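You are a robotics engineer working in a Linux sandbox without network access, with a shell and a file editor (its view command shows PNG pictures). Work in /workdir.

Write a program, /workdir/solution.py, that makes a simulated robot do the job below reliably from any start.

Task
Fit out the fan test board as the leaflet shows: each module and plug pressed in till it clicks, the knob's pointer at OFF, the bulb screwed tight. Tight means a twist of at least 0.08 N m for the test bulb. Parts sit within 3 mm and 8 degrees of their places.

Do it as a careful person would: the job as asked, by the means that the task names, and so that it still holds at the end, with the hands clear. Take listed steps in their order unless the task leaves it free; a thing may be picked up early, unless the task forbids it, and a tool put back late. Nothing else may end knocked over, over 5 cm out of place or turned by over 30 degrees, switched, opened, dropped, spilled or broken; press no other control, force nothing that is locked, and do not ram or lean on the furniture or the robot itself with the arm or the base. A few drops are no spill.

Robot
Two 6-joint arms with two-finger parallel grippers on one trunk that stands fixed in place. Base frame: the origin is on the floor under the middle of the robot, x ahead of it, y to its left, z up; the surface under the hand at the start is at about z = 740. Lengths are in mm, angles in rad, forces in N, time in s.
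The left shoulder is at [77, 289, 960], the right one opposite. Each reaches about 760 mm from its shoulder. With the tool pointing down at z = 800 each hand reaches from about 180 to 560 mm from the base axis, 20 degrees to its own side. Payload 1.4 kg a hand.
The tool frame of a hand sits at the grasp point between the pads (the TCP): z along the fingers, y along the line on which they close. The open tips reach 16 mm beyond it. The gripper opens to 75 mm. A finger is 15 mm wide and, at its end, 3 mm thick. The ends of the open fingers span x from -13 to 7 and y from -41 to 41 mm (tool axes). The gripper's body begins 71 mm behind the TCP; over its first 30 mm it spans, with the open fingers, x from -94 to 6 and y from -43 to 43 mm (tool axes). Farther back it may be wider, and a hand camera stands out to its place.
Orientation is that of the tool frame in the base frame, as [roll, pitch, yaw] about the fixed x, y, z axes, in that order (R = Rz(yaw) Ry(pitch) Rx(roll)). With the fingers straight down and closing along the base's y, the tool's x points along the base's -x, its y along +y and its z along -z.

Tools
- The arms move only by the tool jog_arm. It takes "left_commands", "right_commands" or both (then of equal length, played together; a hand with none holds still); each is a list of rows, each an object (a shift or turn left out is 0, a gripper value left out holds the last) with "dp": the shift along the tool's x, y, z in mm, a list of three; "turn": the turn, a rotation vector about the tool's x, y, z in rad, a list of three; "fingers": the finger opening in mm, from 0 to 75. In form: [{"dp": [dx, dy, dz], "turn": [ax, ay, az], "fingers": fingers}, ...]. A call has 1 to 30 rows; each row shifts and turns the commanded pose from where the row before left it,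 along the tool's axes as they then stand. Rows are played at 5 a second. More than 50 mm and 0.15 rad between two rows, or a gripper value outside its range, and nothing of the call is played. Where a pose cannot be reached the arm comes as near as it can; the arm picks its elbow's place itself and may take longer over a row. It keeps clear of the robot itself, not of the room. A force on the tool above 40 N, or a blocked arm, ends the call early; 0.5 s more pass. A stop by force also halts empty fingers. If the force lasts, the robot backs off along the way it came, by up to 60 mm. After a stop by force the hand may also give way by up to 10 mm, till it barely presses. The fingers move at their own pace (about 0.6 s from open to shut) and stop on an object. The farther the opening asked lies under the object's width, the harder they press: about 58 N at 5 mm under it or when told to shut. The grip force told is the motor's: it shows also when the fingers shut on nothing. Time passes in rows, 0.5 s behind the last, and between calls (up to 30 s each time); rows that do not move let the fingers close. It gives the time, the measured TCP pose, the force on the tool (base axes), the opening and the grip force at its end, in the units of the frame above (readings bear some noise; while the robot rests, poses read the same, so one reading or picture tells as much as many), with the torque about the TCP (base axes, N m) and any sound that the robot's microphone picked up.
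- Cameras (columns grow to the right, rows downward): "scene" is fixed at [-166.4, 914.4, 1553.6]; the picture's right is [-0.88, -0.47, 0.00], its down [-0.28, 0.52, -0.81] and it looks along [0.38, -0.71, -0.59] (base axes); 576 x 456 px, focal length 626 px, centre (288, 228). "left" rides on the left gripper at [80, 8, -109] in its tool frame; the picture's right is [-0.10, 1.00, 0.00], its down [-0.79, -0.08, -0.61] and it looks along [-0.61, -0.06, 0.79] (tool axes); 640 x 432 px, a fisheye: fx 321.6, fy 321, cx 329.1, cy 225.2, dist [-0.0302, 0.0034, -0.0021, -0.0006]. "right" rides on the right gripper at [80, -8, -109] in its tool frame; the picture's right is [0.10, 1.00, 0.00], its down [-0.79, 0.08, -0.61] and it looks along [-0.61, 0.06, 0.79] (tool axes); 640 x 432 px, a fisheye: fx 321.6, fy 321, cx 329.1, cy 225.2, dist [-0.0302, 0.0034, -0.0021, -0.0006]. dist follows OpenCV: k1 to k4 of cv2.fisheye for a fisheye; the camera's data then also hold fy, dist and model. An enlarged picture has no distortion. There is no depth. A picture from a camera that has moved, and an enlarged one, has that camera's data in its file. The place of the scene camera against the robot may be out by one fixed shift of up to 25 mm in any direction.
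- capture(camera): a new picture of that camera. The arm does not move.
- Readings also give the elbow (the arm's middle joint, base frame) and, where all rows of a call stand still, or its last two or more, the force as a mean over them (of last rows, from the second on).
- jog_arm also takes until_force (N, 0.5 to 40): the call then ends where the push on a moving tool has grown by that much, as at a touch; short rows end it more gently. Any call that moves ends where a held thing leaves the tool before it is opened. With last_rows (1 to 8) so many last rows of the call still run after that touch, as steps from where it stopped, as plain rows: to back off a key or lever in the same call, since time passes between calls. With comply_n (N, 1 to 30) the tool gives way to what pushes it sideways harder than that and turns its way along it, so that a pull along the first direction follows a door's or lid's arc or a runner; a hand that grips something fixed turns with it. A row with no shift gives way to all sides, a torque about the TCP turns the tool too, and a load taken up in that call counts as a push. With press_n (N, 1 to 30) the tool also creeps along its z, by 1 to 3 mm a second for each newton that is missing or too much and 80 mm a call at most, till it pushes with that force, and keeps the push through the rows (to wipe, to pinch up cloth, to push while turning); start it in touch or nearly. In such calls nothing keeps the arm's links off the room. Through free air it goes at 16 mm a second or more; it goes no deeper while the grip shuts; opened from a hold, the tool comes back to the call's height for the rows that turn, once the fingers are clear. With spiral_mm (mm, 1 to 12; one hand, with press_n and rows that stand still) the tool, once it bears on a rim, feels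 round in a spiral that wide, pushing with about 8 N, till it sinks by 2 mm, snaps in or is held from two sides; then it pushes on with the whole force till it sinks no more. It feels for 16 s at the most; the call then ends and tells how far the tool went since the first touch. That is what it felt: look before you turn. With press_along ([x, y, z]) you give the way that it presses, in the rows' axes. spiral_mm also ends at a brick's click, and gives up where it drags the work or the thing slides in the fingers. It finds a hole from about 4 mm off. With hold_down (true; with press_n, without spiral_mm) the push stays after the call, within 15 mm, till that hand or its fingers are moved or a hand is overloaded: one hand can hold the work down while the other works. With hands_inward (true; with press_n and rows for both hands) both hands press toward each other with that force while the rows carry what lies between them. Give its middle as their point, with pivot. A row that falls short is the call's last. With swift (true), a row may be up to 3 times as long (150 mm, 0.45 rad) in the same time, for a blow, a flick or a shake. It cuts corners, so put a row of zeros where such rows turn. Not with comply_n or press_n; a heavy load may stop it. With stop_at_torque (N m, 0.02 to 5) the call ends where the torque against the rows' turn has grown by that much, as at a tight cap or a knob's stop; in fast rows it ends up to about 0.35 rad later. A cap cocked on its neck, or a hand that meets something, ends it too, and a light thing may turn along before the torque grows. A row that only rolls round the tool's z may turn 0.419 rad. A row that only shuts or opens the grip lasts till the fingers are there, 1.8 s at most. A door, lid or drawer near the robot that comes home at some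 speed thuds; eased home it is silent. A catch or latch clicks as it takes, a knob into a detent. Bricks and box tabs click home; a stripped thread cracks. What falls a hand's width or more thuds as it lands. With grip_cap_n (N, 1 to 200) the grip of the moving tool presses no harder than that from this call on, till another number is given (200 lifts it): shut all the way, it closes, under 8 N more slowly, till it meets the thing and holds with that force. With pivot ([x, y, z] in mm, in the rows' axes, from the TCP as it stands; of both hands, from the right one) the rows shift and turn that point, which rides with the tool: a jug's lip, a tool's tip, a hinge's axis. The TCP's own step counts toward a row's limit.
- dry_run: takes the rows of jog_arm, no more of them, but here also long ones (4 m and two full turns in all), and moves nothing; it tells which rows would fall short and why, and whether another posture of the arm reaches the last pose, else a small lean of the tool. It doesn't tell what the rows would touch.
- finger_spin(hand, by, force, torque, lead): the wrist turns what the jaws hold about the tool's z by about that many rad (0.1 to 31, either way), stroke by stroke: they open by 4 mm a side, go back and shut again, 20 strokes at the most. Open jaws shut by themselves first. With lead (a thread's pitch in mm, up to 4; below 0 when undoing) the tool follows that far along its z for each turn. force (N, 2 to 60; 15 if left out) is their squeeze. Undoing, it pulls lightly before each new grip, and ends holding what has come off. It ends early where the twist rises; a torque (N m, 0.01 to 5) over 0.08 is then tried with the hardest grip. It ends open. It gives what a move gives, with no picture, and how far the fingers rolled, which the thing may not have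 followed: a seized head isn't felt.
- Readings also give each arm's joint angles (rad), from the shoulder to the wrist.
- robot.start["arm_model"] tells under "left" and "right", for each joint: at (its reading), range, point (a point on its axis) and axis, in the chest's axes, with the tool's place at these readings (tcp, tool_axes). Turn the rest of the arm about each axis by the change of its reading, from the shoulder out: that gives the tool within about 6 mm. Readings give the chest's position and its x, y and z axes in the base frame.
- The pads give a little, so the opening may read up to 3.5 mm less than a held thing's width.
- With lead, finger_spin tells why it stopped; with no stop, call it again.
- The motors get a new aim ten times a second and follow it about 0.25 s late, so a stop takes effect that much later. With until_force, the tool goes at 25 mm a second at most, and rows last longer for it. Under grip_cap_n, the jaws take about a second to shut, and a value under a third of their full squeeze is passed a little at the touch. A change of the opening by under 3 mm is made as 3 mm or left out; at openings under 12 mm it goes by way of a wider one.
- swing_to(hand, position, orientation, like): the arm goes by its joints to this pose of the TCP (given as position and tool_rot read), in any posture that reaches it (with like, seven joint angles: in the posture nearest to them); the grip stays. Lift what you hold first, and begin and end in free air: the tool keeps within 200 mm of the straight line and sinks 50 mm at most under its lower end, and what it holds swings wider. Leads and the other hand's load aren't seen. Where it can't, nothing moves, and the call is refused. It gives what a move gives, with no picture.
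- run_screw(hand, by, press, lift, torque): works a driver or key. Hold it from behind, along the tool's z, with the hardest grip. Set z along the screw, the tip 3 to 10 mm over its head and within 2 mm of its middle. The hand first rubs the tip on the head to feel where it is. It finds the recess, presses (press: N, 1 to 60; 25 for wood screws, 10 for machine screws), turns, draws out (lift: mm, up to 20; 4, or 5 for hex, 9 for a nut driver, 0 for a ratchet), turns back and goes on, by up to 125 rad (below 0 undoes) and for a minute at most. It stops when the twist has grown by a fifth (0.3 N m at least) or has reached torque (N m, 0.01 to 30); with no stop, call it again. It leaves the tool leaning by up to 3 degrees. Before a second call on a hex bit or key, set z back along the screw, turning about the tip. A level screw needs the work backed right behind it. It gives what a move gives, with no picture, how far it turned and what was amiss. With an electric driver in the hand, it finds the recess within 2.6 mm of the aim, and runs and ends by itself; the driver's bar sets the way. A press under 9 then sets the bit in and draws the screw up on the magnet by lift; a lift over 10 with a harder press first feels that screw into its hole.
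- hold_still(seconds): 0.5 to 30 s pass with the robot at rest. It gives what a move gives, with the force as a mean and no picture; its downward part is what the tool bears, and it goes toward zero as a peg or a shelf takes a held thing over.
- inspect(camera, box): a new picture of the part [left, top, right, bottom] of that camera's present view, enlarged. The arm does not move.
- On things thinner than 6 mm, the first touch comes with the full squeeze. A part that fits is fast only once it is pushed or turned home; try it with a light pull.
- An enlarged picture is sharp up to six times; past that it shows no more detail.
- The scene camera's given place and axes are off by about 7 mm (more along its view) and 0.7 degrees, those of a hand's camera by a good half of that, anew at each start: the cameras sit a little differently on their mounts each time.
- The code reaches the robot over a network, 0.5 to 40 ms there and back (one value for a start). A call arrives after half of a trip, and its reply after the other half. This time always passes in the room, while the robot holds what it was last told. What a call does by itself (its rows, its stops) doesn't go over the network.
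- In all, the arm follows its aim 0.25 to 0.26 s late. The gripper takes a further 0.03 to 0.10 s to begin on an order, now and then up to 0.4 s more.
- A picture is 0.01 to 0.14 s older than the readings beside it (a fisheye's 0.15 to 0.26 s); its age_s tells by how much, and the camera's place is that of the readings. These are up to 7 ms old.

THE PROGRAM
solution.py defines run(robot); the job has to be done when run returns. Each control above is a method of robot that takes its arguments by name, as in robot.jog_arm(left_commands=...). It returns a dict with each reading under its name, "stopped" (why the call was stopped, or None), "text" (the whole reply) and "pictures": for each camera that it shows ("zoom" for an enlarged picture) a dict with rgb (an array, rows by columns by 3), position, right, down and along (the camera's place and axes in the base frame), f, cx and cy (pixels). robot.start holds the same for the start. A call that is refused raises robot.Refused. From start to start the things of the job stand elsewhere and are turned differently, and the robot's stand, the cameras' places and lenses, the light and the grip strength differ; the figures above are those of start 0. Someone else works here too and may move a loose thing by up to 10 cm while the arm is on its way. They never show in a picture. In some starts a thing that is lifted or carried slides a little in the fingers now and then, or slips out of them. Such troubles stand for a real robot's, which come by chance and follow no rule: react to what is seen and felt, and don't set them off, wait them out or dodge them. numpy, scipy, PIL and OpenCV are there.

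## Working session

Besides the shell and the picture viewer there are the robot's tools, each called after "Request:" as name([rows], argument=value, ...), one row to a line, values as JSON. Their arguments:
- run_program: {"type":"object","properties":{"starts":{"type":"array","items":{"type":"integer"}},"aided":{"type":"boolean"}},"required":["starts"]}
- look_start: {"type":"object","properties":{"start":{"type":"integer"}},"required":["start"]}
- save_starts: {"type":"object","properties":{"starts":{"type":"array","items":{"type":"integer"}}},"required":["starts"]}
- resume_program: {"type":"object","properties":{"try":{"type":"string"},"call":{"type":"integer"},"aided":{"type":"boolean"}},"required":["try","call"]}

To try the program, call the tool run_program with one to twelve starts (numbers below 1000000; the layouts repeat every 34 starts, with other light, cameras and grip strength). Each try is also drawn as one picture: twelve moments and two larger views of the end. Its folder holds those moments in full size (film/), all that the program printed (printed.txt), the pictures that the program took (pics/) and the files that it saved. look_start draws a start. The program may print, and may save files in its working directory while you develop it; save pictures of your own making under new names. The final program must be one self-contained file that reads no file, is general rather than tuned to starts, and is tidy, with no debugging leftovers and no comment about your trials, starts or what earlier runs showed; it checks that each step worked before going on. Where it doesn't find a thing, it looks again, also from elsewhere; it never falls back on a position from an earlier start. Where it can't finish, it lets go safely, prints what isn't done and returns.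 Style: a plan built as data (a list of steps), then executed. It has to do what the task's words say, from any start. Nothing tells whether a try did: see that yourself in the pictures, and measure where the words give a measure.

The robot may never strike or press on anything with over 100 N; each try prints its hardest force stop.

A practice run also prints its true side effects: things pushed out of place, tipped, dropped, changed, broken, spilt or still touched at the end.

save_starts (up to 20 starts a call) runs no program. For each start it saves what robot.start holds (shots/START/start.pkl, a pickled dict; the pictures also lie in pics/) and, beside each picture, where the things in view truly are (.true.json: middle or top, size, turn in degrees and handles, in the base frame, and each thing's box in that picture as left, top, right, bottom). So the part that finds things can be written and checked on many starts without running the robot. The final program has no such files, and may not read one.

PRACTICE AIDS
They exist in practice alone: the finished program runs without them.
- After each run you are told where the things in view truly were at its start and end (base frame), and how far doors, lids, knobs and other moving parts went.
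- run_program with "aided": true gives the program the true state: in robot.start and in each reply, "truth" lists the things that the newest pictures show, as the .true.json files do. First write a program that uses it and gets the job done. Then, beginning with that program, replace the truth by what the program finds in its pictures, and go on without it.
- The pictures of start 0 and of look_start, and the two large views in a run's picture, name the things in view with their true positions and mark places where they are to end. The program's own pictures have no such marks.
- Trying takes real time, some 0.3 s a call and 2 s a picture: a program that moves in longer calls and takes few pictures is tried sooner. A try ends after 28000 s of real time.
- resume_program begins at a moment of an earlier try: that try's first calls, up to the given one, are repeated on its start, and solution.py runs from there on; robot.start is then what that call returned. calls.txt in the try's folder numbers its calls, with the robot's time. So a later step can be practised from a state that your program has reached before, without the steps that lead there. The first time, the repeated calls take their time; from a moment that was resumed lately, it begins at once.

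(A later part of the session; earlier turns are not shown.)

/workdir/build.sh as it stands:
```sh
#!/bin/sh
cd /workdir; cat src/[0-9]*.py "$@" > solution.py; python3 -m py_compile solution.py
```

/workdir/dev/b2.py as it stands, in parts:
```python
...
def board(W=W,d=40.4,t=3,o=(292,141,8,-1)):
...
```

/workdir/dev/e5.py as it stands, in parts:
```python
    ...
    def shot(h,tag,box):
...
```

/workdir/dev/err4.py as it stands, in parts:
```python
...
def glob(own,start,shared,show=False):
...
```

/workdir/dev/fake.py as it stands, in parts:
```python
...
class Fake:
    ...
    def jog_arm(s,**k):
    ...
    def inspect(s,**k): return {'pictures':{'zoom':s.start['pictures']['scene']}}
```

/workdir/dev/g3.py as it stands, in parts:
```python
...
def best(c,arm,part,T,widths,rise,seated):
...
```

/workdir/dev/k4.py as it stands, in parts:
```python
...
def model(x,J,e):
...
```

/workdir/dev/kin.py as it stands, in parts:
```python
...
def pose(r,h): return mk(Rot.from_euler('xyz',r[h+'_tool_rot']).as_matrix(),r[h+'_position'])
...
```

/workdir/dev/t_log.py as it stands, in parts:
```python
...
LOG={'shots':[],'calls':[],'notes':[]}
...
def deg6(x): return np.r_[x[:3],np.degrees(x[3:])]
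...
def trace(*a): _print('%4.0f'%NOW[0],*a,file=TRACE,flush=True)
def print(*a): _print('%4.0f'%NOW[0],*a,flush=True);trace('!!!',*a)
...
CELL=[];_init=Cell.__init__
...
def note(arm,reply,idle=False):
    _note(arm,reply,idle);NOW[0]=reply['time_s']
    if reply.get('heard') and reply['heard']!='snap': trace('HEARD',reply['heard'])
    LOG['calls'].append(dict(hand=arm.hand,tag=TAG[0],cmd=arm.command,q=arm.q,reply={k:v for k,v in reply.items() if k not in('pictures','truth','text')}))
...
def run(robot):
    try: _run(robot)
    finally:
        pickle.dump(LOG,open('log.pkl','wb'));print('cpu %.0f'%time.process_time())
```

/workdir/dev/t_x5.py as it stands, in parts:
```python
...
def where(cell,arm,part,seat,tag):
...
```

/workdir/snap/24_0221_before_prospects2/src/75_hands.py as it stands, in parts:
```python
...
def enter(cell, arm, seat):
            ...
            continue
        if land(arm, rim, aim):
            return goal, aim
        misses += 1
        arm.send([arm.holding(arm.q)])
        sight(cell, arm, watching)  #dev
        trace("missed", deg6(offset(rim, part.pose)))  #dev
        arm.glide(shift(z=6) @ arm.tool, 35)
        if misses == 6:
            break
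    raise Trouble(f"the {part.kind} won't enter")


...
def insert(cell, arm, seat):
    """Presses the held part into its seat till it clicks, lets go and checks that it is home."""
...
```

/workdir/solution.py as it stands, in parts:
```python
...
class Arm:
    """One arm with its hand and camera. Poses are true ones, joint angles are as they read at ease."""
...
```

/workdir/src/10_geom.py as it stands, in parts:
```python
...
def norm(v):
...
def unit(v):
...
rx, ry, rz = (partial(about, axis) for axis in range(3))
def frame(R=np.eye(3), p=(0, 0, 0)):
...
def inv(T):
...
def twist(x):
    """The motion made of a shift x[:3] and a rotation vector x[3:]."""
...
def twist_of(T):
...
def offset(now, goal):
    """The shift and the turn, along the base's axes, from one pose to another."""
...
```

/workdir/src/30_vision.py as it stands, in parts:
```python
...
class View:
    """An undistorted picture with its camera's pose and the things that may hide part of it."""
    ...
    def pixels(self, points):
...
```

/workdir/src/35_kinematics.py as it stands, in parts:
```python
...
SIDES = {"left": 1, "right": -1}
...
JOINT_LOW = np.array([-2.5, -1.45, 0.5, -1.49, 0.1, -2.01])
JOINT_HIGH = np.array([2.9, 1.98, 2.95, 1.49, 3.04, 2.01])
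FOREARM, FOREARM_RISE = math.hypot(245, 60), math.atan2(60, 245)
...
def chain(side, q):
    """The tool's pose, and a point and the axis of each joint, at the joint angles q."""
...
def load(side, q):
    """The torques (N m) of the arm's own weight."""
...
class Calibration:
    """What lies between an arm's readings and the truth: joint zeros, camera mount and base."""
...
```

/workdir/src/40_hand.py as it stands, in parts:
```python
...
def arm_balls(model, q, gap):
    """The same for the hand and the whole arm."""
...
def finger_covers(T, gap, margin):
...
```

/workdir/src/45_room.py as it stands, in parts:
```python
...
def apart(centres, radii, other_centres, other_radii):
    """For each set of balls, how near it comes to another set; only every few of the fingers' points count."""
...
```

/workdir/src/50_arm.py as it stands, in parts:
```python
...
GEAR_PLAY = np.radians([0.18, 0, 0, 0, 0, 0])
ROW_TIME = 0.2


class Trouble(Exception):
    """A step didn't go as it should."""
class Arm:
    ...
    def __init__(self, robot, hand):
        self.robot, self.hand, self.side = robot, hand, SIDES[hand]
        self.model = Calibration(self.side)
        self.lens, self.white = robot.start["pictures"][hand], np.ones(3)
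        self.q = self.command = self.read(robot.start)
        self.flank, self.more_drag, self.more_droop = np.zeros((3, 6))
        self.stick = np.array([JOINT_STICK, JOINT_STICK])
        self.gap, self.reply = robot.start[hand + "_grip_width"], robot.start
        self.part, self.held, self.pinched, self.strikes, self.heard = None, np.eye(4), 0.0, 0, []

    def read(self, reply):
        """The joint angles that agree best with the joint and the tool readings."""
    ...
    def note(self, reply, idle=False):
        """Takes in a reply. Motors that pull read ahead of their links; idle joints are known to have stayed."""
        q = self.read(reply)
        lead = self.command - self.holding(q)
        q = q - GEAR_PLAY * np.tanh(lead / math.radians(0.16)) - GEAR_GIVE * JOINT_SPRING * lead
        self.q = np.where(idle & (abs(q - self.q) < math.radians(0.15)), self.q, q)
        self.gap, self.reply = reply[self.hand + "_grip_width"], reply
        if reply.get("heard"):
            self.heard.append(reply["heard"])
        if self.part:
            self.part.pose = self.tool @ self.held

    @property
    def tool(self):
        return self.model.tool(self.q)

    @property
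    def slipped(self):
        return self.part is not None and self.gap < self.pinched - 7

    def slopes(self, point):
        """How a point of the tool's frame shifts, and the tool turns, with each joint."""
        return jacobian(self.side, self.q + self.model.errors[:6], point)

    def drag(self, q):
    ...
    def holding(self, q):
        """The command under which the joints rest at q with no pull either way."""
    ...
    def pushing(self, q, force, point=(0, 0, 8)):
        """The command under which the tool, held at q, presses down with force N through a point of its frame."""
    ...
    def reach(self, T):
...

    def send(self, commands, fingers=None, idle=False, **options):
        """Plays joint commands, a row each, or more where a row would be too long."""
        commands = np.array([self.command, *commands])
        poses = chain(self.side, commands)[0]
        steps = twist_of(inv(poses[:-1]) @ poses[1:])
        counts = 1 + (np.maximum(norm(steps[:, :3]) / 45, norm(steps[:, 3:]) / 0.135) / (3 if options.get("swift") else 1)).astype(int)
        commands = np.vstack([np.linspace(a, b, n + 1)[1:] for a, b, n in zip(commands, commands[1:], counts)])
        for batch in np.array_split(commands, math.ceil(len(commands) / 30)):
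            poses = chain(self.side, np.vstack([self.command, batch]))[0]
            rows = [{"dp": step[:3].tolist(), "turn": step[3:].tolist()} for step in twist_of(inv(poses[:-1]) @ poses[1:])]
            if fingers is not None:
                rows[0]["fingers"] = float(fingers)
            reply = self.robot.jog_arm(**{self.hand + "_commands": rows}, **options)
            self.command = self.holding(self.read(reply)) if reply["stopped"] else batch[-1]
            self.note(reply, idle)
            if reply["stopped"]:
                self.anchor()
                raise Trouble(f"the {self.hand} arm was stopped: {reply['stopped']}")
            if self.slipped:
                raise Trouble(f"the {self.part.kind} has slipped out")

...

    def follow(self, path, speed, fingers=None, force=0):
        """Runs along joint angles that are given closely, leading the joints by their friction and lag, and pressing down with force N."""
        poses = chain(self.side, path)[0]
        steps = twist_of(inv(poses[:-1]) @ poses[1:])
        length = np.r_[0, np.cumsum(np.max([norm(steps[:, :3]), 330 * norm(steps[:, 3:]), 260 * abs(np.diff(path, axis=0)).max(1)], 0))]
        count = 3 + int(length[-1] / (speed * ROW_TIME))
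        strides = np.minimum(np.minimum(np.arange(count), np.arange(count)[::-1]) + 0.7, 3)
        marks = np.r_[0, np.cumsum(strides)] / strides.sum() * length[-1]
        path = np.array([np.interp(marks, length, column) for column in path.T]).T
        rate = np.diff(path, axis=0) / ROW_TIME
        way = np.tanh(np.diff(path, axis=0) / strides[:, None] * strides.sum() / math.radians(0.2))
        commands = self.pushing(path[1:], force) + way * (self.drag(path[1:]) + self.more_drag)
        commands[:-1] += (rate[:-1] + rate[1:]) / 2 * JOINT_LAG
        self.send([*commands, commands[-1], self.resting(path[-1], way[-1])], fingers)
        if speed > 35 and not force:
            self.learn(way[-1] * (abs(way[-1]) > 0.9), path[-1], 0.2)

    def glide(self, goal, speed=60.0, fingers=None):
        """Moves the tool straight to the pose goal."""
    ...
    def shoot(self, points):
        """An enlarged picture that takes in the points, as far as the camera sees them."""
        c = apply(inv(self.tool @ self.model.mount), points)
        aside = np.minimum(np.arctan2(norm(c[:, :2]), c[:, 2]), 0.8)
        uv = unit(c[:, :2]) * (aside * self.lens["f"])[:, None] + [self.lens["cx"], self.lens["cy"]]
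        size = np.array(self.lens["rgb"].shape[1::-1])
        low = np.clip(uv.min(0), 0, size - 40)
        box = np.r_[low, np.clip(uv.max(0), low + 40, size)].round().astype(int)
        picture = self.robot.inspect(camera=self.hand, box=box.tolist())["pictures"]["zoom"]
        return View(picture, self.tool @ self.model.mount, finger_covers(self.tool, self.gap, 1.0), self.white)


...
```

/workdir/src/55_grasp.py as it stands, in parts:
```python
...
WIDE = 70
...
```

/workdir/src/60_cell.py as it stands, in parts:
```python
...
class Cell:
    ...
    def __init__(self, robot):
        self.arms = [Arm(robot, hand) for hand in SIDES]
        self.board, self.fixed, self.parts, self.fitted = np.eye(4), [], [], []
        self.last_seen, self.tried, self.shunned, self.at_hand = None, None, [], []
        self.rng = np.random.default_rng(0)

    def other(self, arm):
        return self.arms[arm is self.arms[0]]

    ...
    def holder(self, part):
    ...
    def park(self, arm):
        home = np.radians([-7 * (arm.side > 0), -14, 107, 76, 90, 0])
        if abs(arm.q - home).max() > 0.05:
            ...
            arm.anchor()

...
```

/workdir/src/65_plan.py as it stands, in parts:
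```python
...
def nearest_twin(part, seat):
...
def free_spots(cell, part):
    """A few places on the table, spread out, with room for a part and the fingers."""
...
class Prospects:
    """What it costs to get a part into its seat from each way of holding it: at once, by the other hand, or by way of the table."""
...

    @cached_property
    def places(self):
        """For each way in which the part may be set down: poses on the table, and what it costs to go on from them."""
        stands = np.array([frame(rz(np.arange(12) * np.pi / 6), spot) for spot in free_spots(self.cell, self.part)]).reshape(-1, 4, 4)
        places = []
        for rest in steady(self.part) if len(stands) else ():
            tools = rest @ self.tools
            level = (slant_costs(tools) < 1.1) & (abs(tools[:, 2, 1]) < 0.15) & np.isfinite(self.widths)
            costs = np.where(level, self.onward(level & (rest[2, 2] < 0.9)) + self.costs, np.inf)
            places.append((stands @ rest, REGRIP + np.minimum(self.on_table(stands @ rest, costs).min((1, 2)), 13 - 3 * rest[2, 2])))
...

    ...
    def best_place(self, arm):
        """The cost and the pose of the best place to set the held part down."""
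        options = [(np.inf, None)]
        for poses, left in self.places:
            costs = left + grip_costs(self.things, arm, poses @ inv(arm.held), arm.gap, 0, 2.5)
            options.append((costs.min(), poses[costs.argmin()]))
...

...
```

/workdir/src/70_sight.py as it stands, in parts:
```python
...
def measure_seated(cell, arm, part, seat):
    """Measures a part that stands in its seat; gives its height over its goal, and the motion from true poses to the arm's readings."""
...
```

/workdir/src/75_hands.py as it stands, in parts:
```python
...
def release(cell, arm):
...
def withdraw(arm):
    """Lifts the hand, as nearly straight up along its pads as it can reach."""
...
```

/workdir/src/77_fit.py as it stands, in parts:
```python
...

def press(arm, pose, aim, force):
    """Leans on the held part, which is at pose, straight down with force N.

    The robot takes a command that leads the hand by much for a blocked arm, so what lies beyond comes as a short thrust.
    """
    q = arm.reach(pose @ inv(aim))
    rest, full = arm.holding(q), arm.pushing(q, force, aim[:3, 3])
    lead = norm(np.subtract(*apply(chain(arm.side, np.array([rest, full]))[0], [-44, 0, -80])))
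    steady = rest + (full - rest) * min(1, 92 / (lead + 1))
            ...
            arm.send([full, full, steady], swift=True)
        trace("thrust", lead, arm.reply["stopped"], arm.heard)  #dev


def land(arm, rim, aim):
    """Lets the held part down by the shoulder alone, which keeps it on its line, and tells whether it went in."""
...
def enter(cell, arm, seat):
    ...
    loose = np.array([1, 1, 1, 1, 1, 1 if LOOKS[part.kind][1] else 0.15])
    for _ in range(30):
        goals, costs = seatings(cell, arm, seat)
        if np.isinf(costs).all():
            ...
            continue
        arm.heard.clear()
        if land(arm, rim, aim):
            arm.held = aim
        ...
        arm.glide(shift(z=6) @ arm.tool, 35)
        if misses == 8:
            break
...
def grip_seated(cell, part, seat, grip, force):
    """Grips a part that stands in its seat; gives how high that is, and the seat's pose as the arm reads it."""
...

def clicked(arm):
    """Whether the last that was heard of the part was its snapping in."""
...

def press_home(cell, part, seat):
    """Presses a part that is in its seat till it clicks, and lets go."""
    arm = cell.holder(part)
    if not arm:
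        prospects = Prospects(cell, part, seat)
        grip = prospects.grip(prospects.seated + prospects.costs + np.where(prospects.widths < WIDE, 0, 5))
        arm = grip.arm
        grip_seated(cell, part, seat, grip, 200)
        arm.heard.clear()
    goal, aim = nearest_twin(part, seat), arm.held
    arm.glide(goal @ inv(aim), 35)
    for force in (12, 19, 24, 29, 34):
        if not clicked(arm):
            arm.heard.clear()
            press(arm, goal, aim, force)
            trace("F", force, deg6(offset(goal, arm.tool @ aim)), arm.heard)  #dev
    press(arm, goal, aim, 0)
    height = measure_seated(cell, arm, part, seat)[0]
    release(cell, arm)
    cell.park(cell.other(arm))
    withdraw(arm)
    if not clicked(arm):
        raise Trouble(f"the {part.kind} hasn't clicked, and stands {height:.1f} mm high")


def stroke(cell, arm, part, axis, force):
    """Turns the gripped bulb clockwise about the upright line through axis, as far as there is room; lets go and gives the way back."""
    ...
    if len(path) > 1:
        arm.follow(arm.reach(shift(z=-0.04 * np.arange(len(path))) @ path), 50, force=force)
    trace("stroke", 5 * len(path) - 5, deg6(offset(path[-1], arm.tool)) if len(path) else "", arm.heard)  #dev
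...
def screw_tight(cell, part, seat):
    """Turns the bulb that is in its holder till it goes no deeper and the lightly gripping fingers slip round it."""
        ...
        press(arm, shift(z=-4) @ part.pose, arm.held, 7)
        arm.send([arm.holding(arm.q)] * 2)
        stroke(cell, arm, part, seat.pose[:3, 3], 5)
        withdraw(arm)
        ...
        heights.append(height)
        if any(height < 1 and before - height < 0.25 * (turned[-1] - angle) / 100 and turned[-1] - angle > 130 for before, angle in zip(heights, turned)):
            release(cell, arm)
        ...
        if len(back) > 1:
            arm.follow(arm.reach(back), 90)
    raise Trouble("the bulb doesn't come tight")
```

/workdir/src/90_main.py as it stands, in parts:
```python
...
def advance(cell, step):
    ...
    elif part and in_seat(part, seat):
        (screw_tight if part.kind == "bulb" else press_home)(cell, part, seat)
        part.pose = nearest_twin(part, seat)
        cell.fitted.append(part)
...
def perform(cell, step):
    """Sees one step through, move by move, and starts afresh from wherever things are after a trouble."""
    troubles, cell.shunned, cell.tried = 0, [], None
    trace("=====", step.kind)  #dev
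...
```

```bash
cd /workdir; cat > dev/ed.py <<'EOF'
def sub(path,old,new,count=1):
    s=open('/workdir/'+path).read()
    assert s.count(old)>=1,(path,old[:60])
    assert count==0 or s.count(old)==count,(path,s.count(old),old[:60])
    open('/workdir/'+path,'w').write(s.replace(old,new))
def between(path,a,b,new):
    s=open('/workdir/'+path).read();i=s.index(a);j=s.index(b,i+1) if b else len(s)
    open('/workdir/'+path,'w').write(s[:i]+new+s[j:])
EOF
python3 - <<'EOF'
from dev.ed import *
f='src/50_arm.py'
sub(f,"ROW_TIME = 0.2\n","ROW_TIME, ROW_GRAIN = 0.2, np.repeat([0.1, 1e-4], 3)\n")
sub(f,"self.part, self.held, self.pinched, self.strikes, self.heard = None, np.eye(4), 0.0, 0, []",
 "self.told = chain(self.side, self.q)[0]\n        self.part, self.held, self.pinched, self.strikes, self.clicks = None, np.eye(4), 0.0, 0, 0")
sub(f,"""        if reply.get("heard"):
            self.heard.append(reply["heard"])
        if self.part:
            self.part.pose = self.tool @ self.held
""","""        self.listen(reply)
        if self.part:
            self.part.pose = self.tool @ self.held

    def listen(self, reply):
        \"\"\"Counts the parts that are heard to snap in, less those that pop out again.\"\"\"
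        sounds = str(reply.get("heard"))
        self.clicks += sounds.count("snap") - sounds.count("pop")
""")
between(f,"    def send(","    def follow(",'''    def row(self, pose):
        """The row that takes the robot's commanded pose to pose. The robot rounds it, which mustn't add up."""
        step = (twist_of(inv(self.told) @ pose) / ROW_GRAIN).round() * ROW_GRAIN
        self.told = self.told @ twist(step)
        return {"dp": step[:3].tolist(), "turn": step[3:].tolist()}

    def send(self, commands, fingers=None, idle=False, **options):
        """Plays joint commands, a row each, or more where a row would be too long."""
        commands = np.array([self.command, *commands])
        poses = chain(self.side, commands)[0]
        steps = twist_of(inv(poses[:-1]) @ poses[1:])
        counts = 1 + np.maximum(norm(steps[:, :3]) / 43, norm(steps[:, 3:]) / 0.13).astype(int)
        commands = np.vstack([np.linspace(a, b, n + 1)[1:] for a, b, n in zip(commands, commands[1:], counts)])
        for batch in np.array_split(commands, math.ceil(len(commands) / 30)):
            rows = [self.row(pose) for pose in chain(self.side, batch)[0]]
            if fingers is not None:
                rows[0]["fingers"] = float(fingers)
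            reply = self.robot.jog_arm(**{self.hand + "_commands": rows}, **options)
            fault = reply["stopped"] or ("out of reach" in reply["text"] and "it can't go there")
            self.command = self.holding(self.read(reply)) if fault else batch[-1]
            self.note(reply, idle)
            if fault:
                self.anchor()
                raise Trouble(f"the {self.hand} arm was stopped: {fault}")
            if self.slipped:
                raise Trouble(f"the {self.part.kind} has slipped out")

    def anchor(self):
        """Sets the robot's commanded pose, which rows only shift and turn, to a known one where the arm is."""
        self.command = self.holding(self.q)
        T = chain(self.side, self.command)[0]
        position, angles = T[:3, 3].round(1), Rotation.from_matrix(T[:3, :3]).as_euler("xyz").round(4)
        self.told = frame(Rotation.from_euler("xyz", angles).as_matrix(), position)
        with suppress(self.robot.Refused):
            self.note(self.robot.swing_to(hand=self.hand, position=position.tolist(), orientation=angles.tolist(),
                                          like=np.insert(self.command, 2, 0).tolist()))

''')
sub(f,"""        picture = self.robot.inspect(camera=self.hand, box=box.tolist())["pictures"]["zoom"]
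        return View(picture, ""","""        reply = self.robot.inspect(camera=self.hand, box=box.tolist())
        self.listen(reply)
        return View(reply["pictures"]["zoom"], """)
sub('src/35_kinematics.py',"JOINT_HIGH = np.array([2.9,","JOINT_HIGH = np.array([1.12,")
f='src/60_cell.py'
sub(f,"self.last_seen, self.tried, self.shunned, self.at_hand = None, None, [], []","self.last_seen, self.tried, self.shunned, self.at_hand, self.due = None, None, [], [], 0")
sub(f,"    def other(self, arm):","""    @property
    def clicks(self):
        return sum(arm.clicks for arm in self.arms)

    def other(self, arm):""")
sub(f,"home = np.radians([-7 * (arm.side > 0), -14, 107, 76, 90, 0])","home = np.radians([-20 if arm.side > 0 else -5, -20, 111, 76, 90, 0])")
f='src/77_fit.py'
between(f,"def press(","def land(",'''def press(arm, pose, aim, force):
    """Leans on the held part, which is at pose, straight down with force N; then eases off, or the robot would take the arm for blocked."""
    q = arm.reach(pose @ inv(aim))
    rest, full = arm.holding(q), arm.pushing(q, force, aim[:3, 3])
    arm.send([(arm.command + full) / 2, full, full, full, rest + (full - rest) * 0.1 / max(abs(full - rest).max(), 0.1)])


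''')
sub(f,"        arm.heard.clear()\n        if land","        if land")
sub(f,"for _ in range(30):\n        goals","for _ in range(20):\n        goals")
sub(f,"if misses == 8:","if misses == 6:")
between(f,"def clicked(","def stroke(",'''def press_home(cell, part, seat):
    """Presses a part that is in its seat till it clicks, and lets go."""
    arm, again = cell.holder(part), not cell.holder(part)
    if again:
        prospects = Prospects(cell, part, seat)
        grip = prospects.grip(prospects.seated + prospects.costs + np.where(prospects.widths < WIDE, 0, 5))
        arm = grip.arm
        grip_seated(cell, part, seat, grip, 200)
    goal, aim = nearest_twin(part, seat), arm.held
    arm.glide(goal @ inv(aim), 35)
    for force in (13, 20, 25, 29, 33):
        if cell.clicks < cell.due:
            with suppress(Trouble):
                press(arm, goal, aim, force)
            trace("F", force, deg6(offset(goal, arm.tool @ aim)), cell.clicks - cell.due, arm.reply["stopped"] or "")  #dev
    arm.send([arm.holding(arm.reach(goal @ inv(aim)))] * 2)
    height = measure_seated(cell, arm, part, seat)[0]
    release(cell, arm)
    cell.park(cell.other(arm))
    withdraw(arm)
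    if height > 1.8 or (cell.clicks < cell.due and not (again and height < 0.45)):
        cell.due = max(cell.due, cell.clicks + 1)
        raise Trouble(f"the {part.kind} hasn't clicked home, and stands {height:.1f} mm high")


''')
sub(f,"path), 50, force=force)","path), 75, force=force)")
sub(f,", arm.heard)  #dev",", cell.clicks - cell.due)  #dev")
sub(f,"if any(height < 1 and before - height < 0.25 * (turned[-1] - angle) / 100","if any(height < 2 and before - height < 0.3 * (turned[-1] - angle) / 100")
sub(f,"arm.follow(arm.reach(back), 90)","arm.follow(arm.reach(back), 140)")
sub(f,"        arm.send([arm.holding(arm.q)] * 2)\n        stroke","        arm.send([arm.holding(arm.q)] * 2)\n        stroke")
f='src/90_main.py'
sub(f,"""        (screw_tight if part.kind == "bulb" else press_home)(cell, part, seat)
""","""        if part.kind == "bulb":
            screw_tight(cell, part, seat)
        if cell.holder(part) or cell.clicks < cell.due:
            press_home(cell, part, seat)
""")
sub(f,"troubles, cell.shunned, cell.tried = 0, [], None","troubles, cell.shunned, cell.tried, cell.due = 0, [], None, cell.clicks + (step.kind != \"bulb\")")
EOF
sed -i "s/if reply.get('heard') and reply\['heard'\]!='snap': trace('HEARD',reply\['heard'\])/if reply.get('heard') and reply['heard']!='snap': trace('HEARD',reply['heard'])/" dev/t_log.py
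cat dev/g1.py; cat > dev/c1.py <<'EOF'
from dev.lib import *
rng=np.random.default_rng(0)
for side,home in ((-1,[-20,-20,111,76,90,0]),(1,[-5,-20,111,76,90,0])):
    m,mo=Calibration(side),Calibration(-side)
    q=rng.uniform([.7,0,.5,-1.4,.5,-2],[1.12,1.5,2.5,1.49,2.6,2],(20000,6));T=m.tool(q);q=q[(T[:,2,3]<900)&(T[:,2,3]>745)&(T[:,2,2]<-.3)]
    b=arm_balls(mo,np.radians(home),75.);d=apart(*arm_balls(m,q,np.full(len(q),60.)),*b);print(len(q),np.sort(d)[[0,10,100]],mo.tool(np.radians(home))[:3,3],(b[0]-b[1][:,None]).min(0),(b[0]+b[1][:,None]).max(0))
for f in sorted(glob.glob('tmp/found*.pkl')): print(f[9:-4],pickle.load(open(f,'rb'))[0][:2,3].round(),end='; ')
EOF
python3 -m dev.c1
```

```text
from dev.fake import *
def cell_for(k):
    b,R,F,E,A=pickle.load(open(f'/workdir/tmp/found{k}.pkl','rb'));c=Cell(Fake(k));c.board=b
    for a in c.arms:a.model=Calibration(a.side,E[a.hand])
    c.fixed=furniture(b)+[Thing(n,p,RACKS[n][1]) for n,p in R];c.parts=[Thing(n,p) for n,p in F];return c
def desc(T):
    z=T[:3,2];return '%d@%d%s'%(np.degrees(np.arccos(min(1,-z[2]))),np.degrees(heading(z)) if z[2]>-.999 else np.degrees(heading(-T[:3,0])),'h' if T[2,0]>.05 else '')
def hold(arm,part,g): arm.part,arm.held,arm.gap=part,inv(g.tool),g.width-1.5
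if __name__=='__main__':
  for k in [int(a) for a in sys.argv[1:]]:
    c=cell_for(k);done=[];t=time.time();out=[]
    for s in PLAN:
        t1=time.time();seat=Seat(c.board@shift(s.x,s.y,s.z),s.depth);o=s.kind[:9]+':';easy=True
        part=min((p for p in c.parts if p.kind==s.kind and p not in done),key=lambda p:norm(p.middle-[380,-100,750]))
        for hop in range(6):
            P=Prospects(c,part,seat);arm=c.holder(part)
            if not arm:
                g=P.best_grip([]);arm=g.arm;fetch=g.back is not UP
                o+=' %s%s%.1f[%s w%d]'%('fetch' if fetch else '',arm.hand[0].upper(),FETCH-g.cost if fetch else g.cost,desc(part.pose@g.tool),g.width if g.width<99 else 0)
                if fetch and g.cost>FETCH: o+=' FAIL';easy=False;break
                easy&=not fetch and g.width<WIDE;hold(arm,part,g)
            goals,costs=seatings(c,arm,seat);cs=costs.min()
            ch,g,M=P.best_meeting(arm) if cs>REGRIP+1 else (np.inf,0,0);cp,place=P.best_place(arm) if cs>REGRIP+1 and (ch>HAND_OVER+2.5 or part.pose[2,2]>.9) else (np.inf,0)
            if np.isinf(min(cs,ch,cp)): o+=' STUCK';easy=False;break
            if cs<=min(ch,cp): o+=' seat%.1f[%s]'%(cs,desc(goals[costs.argmin()]@inv(arm.held)));easy&=cs<3;break
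            easy=False
            if ch<cp: o+=' hand%.1f[%s+%s]'%(ch,desc(M@inv(arm.held)),desc(M@g.tool));arm.part=None;hold(g.arm,part,g);part.pose=M
            else: o+=' put%.1f'%cp;arm.part=None;part.pose=place
        for a in c.arms:a.part=None
        part.pose=seat.pose;done.append(part)
        if not easy: out.append(o+' %.0fs'%(time.time()-t1))
    print(k,c.board[:2,3].round(),'%.0fs\n  '%(time.time()-t),'\n   '.join(out))
3821 [38.23 57.82 96.13] [ 233.65  363.67 1023.  ] [ -65.72  221.15 1005.62] [ 343.79  447.96 1308.85]
3832 [ 1.1  24.88 54.46] [ 244.17 -316.22 1023.22] [ -69.66 -383.49 1006.05] [ 358.64 -238.92 1309.06]
0 [478.  24.]; 1 [518. -27.]; 10 [524.  85.]; 12 [521. -19.]; 14 [580.  95.]; 15 [578.  29.]; 18 [474.   7.]; 3 [531. -87.]; 5 [460.  79.]; 6 [480. -17.]; 7 [577.  34.]; 8 [476.  30.]; 9 [476.  83.]; 
```

```bash
cd /workdir; python3 - <<'EOF'
from dev.ed import *
f='src/77_fit.py'
sub(f,"""    arm, again = cell.holder(part), not cell.holder(part)
    if again:
""","""    arm = cell.holder(part)
    if not arm:
""")
sub(f,"""    if height > 1.8 or (cell.clicks < cell.due and not (again and height < 0.45)):
        cell.due = max(cell.due, cell.clicks + 1)
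""","""    if height > 0.45 * cell.presses + (1.8 if cell.clicks >= cell.due else -9 * (not cell.presses)):
        cell.due, cell.presses = cell.clicks + 1, cell.presses + 1
""")
sub('src/60_cell.py',"self.last_seen, self.tried, self.shunned, self.at_hand, self.due = None, None, [], [], 0","self.last_seen, self.tried, self.shunned, self.at_hand = None, None, [], []\n        self.due, self.presses = 0, 0")
sub('src/90_main.py',"troubles, cell.shunned, cell.tried, cell.due = 0, [], None, cell.clicks + (step.kind != \"bulb\")","troubles, cell.shunned, cell.tried = 0, [], None\n    cell.due, cell.presses = cell.clicks + (step.kind != \"bulb\"), 0")
f='src/65_plan.py'
sub(f,'''    @cached_property
    def places(self):
        """For each way in which the part may be set down: poses on the table, and what it costs to go on from them."""
        stands = np.array([frame(rz(np.arange(12) * np.pi / 6), spot) for spot in free_spots(self.cell, self.part)]).reshape(-1, 4, 4)
        places = []
''','''    @cached_property
    def stands(self):
        return np.array([frame(rz(np.arange(12) * np.pi / 6), spot) for spot in free_spots(self.cell, self.part)]).reshape(-1, 4, 4)

    @cached_property
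    def places(self):
        """For each way in which the part may be set down: poses on the table, and what it costs to go on from them."""
        places, stands = [], self.stands
''')
sub(f,'''        """The cost and the pose of the best place to set the held part down."""
        options = [(np.inf, None)]
        for poses, left in self.places:
''','''        """The cost and the pose of the best place to set the held part down; as a last resort, leaning as it does now."""
        options, R, shape = [(np.inf, None)], self.part.pose[:3, :3], self.part.shape
        leaning = frame(R, -np.r_[R[:2] @ shape.centre, (shape.corners @ R[2]).min()])
        for poses, left in self.places + [(self.stands @ leaning, 11)] * bool(self.places):
''')
EOF
cat runs/022_start2/trace.txt | tail -5 | cut -c1-250; cat dev/o2.py | head -40; sed -n 30,45p dev/lib.py; cat dev/d3.py | head -40
```

```text
 141 vantage 1.04 left [-0. -0.  1.] 320.0
 144 vantage 1.04 left [-0. -0.  1.] 320.0
 146 vantage 1.00 left [-0. -0.  1.] 320.0
 146 found 17 [] missing ['three-pin plug']
 146 !!! cpu 10
from dev.lib import *
import sys
def load(k,run='011'):
    L,S=load_shots(f'runs/{run}_start{k}');models={h:Calibration(SIDES[h],L['errors'][h]) for h in SIDES}
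    return L,[mkview(models,s) for s,t in S if t=='survey'],[mkview(models,s) for s,t in S if t=='cal'],S
def mosaic(views,board,z,low=(-300,-560),high=(380,560),step=1.4):
    X,Y=np.meshgrid(np.arange(high[0],low[0],-step),np.arange(high[1],low[1],-step),indexing='ij')
    P=np.stack([X+board[0,3],Y+board[1,3],np.full_like(X,z)],-1);best=np.zeros(X.shape);im=np.zeros(X.shape+(3,),np.uint8)
    for v in views:
        uv=v.pixels(P).astype(np.float32);w=unit(v.camera[:3,3]-P)[...,2]*((uv>1)&(uv<v.size-2)).all(-1)
        r=cv2.remap(v.rgb,uv,None,cv2.INTER_LINEAR);m=w>best;im[m]=r[m];best[m]=w[m]
    im=np.ascontiguousarray(im[...,::-1])
    for y in range(-500,600,100):
        u=int((high[1]-y)/step);cv2.line(im,(u,0),(u,im.shape[0]),(0,255,255),1);cv2.putText(im,str(y),(u+2,12),0,.35,(0,255,255))
    for x in range(-200,400,100):
        u=int((high[0]-x)/step);cv2.line(im,(0,u),(im.shape[1],u),(0,255,255),1);cv2.putText(im,str(x),(2,u-2),0,.35,(0,255,255))
    return im
if __name__=='__main__':
    ims=[]
    for k in (0,9,12,18):
        L,V,C,S=load(k);ims.append(mosaic(V,L['board'],740))
    mont(ims,'tmp/o2.png',2)
        j=json.load(open(f[:-3]+'json'));j['rgb']=np.ascontiguousarray(cv2.imread(f)[...,::-1]);j.update(f=m['f'],cx=m['cx'],cy=m['cy'])
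        out.append((Shot(j,m['hand'],m['q'],m['play'],m['gap']),m['tag']))
    return L,out
def mkview(models,s,covers=()):
    T=models[s.hand].tool(s.q)
    v=View(s.picture,T@models[s.hand].mount,finger_covers(T,s.gap,1.0),(1,1,1));v.covers=list(covers);return v
Shot=namedtuple("Shot","picture hand q play gap")
from dev.d1 import *
ALL=[k for k in SHAPES]+['rocker switch']*2+['capacitor']
plate=np.c_[grid(np.arange(-120,140,20),[-3,3]),np.zeros(26)]
def sample(v,P):
    ok=v.shows(P);uv=v.pixels(P[ok]).round().astype(int);return v.rgb[uv[:,1],uv[:,0]].astype(float)
def loadw(k,run='011'):
    L,V,C,S=load(k,run);hands=[s.hand for s,t in S if t=='survey'];ch=[s.hand for s,t in S if t=='cal']
    W={h:np.median(np.vstack([sample(v,apply(L['board'],plate)) for v,g in zip(C,ch) if g==h]),0) for h in SIDES}
    for v,h in zip(V,hands): v.white=np.float32(W[h]/W[h].mean())
    return L,V
def align(k,F,board):
    T=truth(k);R=rz(heading(board[:3,0])+np.pi/2);d=[]
    for t in F:
        c=[t.middle-R@m for n,m,j in T if n==t.kind]
        if c:d.append(min(c,key=norm))
    return frame(R,np.median(d,0)*[1,1,0])
def report(k,F,board,lim=.55):
    out=[];T=truth(k);A=align(k,F,board)
    for t in F:
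        c=[(norm(apply(A,m)-t.middle),m,j) for n,m,j in T if n==t.kind]
        if not c:
            if t.merit<lim: out.append('%s %.2f %s'%(t.kind,t.merit,t.middle.round()))
            continue
        d,m,j=min(c,key=lambda x:x[0]);o=LOOKS[t.kind][1]
        dy=(np.degrees(heading((inv(A)@t.pose)[:3,0]))-j['yaw']+180/o)%(360/o)-180/o if o and j['tilt']==0 else 0
        if d>4 or abs(dy)>4 or t.merit<lim: out.append('%s m%.2f d%.1f dy%.0f'%(t.kind,t.merit,d,dy))
    miss=list(ALL)
    for t in F: miss.remove(t.kind)
    return '; '.join(out)+(' MISSING '+str(miss) if miss else '')
if __name__=='__main__':
    for k in (0,1,5,6,7,8,9,10,12,15,18):
        L,V=loadw(k);t=time.time();b=L['board'];R=find_racks(V,b);F=find_parts(V,ALL,b,furniture(b)+R)
        print(k,'%.1fs'%(time.time()-t),report(k,F,b))
        pickle.dump((b,[(t.kind,t.pose) for t in R],[(t.kind,t.pose) for t in F],L['errors'],align(k,F,b)),open(f'tmp/found{k}.pkl','wb'))
```

```bash
cd /workdir; sed -n 1,60p src/30_vision.py; cat > dev/rv.py <<'EOF'
"""views of a logged run"""
from dev.lib import *
def views(run,t0=0,t1=1e9):
    run='/workdir/runs/'+run
    L=pickle.load(open(run+'/log.pkl','rb'));files=sorted(glob.glob(run+'/pics/*_zoom.png'),key=lambda f:int(f.split('/')[-1].split('_')[0]));out=[]
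    for m,f in zip(L['shots'],files):
        if t0<=m['time']<=t1:
            j=json.load(open(f[:-3]+'json'));j['rgb']=np.ascontiguousarray(cv2.imread(f)[...,::-1]);j.update(f=m['f'],cx=m['cx'],cy=m['cy'])
            T=m['camera']@inv(Calibration(SIDES[m['hand']],L['errors'][m['hand']]).mount) if 'errors' in L else np.eye(4)
            v=View(j,m['camera'],finger_covers(T,m['gap'],1.0),m['white']);v.shot=m;out.append(v)
    return L,out
def mosaic(views,board,z,low=(-300,-560),high=(380,560),step=1.1):
    X,Y=np.meshgrid(np.arange(high[0],low[0],-step),np.arange(high[1],low[1],-step),indexing='ij')
    P=np.stack([X+board[0,3],Y+board[1,3],np.full_like(X,z)],-1);best=np.zeros(X.shape);im=np.zeros(X.shape+(3,),np.uint8)
    for v in views:
        uv=v.pixels(P).astype(np.float32);w=unit(v.camera[:3,3]-P)[...,2]*((uv>1)&(uv<v.size-2)).all(-1)
        r=cv2.remap(v.rgb,uv,None,cv2.INTER_LINEAR);m=w>best;im[m]=r[m];best[m]=w[m]
    return np.ascontiguousarray(im[...,::-1])
def survey_views(run):
    L,V=views(run,0,400);V=[v for v in V if not v.shot['parts']];return L,V[19:] if len(V)>=36 else V[-18:]
if __name__=='__main__':
    L,V=survey_views(sys.argv[1]);print(len(V));cv2.imwrite('tmp/m.png',mosaic(V,L['board'],755))
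EOF
python3 - <<'EOF'
from dev.rv import *
L,V=views('022_start2');print(len(V),list(L))
EOF
```

```text
# ---------------------------------------------------------------- fitting shapes to pictures

class View:
    """An undistorted picture with its camera's pose and the things that may hide part of it."""

    def __init__(self, picture, camera, hand, white):
        self.rgb, self.f, self.white = picture["rgb"], picture["f"], np.float32(white)
        self.middle = np.array([picture["cx"], picture["cy"]]) - 0.5
        self.size = np.array(self.rgb.shape[1::-1])
        self.camera, self.eye, self.hand, self.covers = camera, camera[:3, 3], hand, []
        self.levels, self.maps = {}, {}

    def level(self, k):
        """Brightness and two colour differences, at 1 / 2 ** k of the full size."""
        if k not in self.levels:
            if k:
                self.levels[k] = cv2.pyrDown(self.level(k - 1))
            else:
                smooth = cv2.GaussianBlur(self.rgb.astype(np.float32), (0, 0), 0.7)
                self.levels[k] = cv2.transform(smooth, OPPONENT)
        return self.levels[k]

    def pixels(self, points):
        c = apply(inv(self.camera), points)
        return c[..., :2] / np.maximum(c[..., 2:], 1) * self.f + self.middle

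    def ground(self, uv, z):
        """The points at the height z that show at these pixels."""
        rays = np.concatenate([(uv - self.middle) / self.f, np.ones_like(uv[..., :1])], -1) @ self.camera[:3, :3].T
        return self.eye + rays * ((z - self.eye[2]) / np.minimum(rays[..., 2:], -0.02))

    def shows(self, points, but=None):
        """Which points fall in the picture and are hidden by nothing."""
        uv = self.pixels(points)
        return ((uv > 3) & (uv < self.size - 4)).all(1) & unhidden(points, self.eye, self.hand + self.covers, but)

    def move(self, motion):
        """Puts the camera and its hand elsewhere."""
        self.camera = motion @ self.camera
        self.eye = self.camera[:3, 3]
        for thing, _ in self.hand:
            thing.pose = motion @ thing.pose

    def edges(self, shape, pose, most, but=None):
        """At most so many evenly spread edge samples of the shape that show, and the share that shows."""
        index, _ = shape.seen_from(apply(inv(pose), self.eye))
        if len(index) > most:
            total = np.cumsum(shape.weights[index])
            index = index[np.searchsorted(total, (np.arange(most) + 0.5) / most * total[-1])]
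        good = self.shows(apply(pose, shape.points[index]), but=but)
        return index[good], good.mean() if len(good) else 0.0

    def lines(self, shape, pose, index):
        """Pixels and normals of edge samples, and how a twist of the shape moves them along the normals."""
        T = inv(self.camera) @ pose
        local = shape.points[index]
        c, d = apply(T, local), shape.tangents[index] @ T[:3, :3].T
        flat = c[:, :2] / c[:, 2:]
        along = unit(d[:, :2] - flat * d[:, 2:])
        normal = np.c_[-along[:, 1], along[:, 0]]
37 ['shots', 'calls', 'notes']
```

```bash
cd /workdir; python3 - <<'EOF'
from dev.ed import *
sub('dev/t_log.py',"        pickle.dump(LOG,open('log.pkl','wb'));print('cpu %.0f'%time.process_time())","""        import resource;c=CELL[0];LOG['errors']={a.hand:a.model.errors for a in c.arms};LOG['board']=c.board
        pickle.dump(LOG,open('log.pkl','wb'));print('cpu %.0f rss %d clicks %d'%(time.process_time(),resource.getrusage(0).ru_maxrss/1000,c.clicks))""")
EOF
./build.sh dev/t_log.py; python3 -m pyflakes solution.py 2>/dev/null | head; python3 -c "import ast;ast.parse(open('solution.py').read())"
```

```text
(no output)
```

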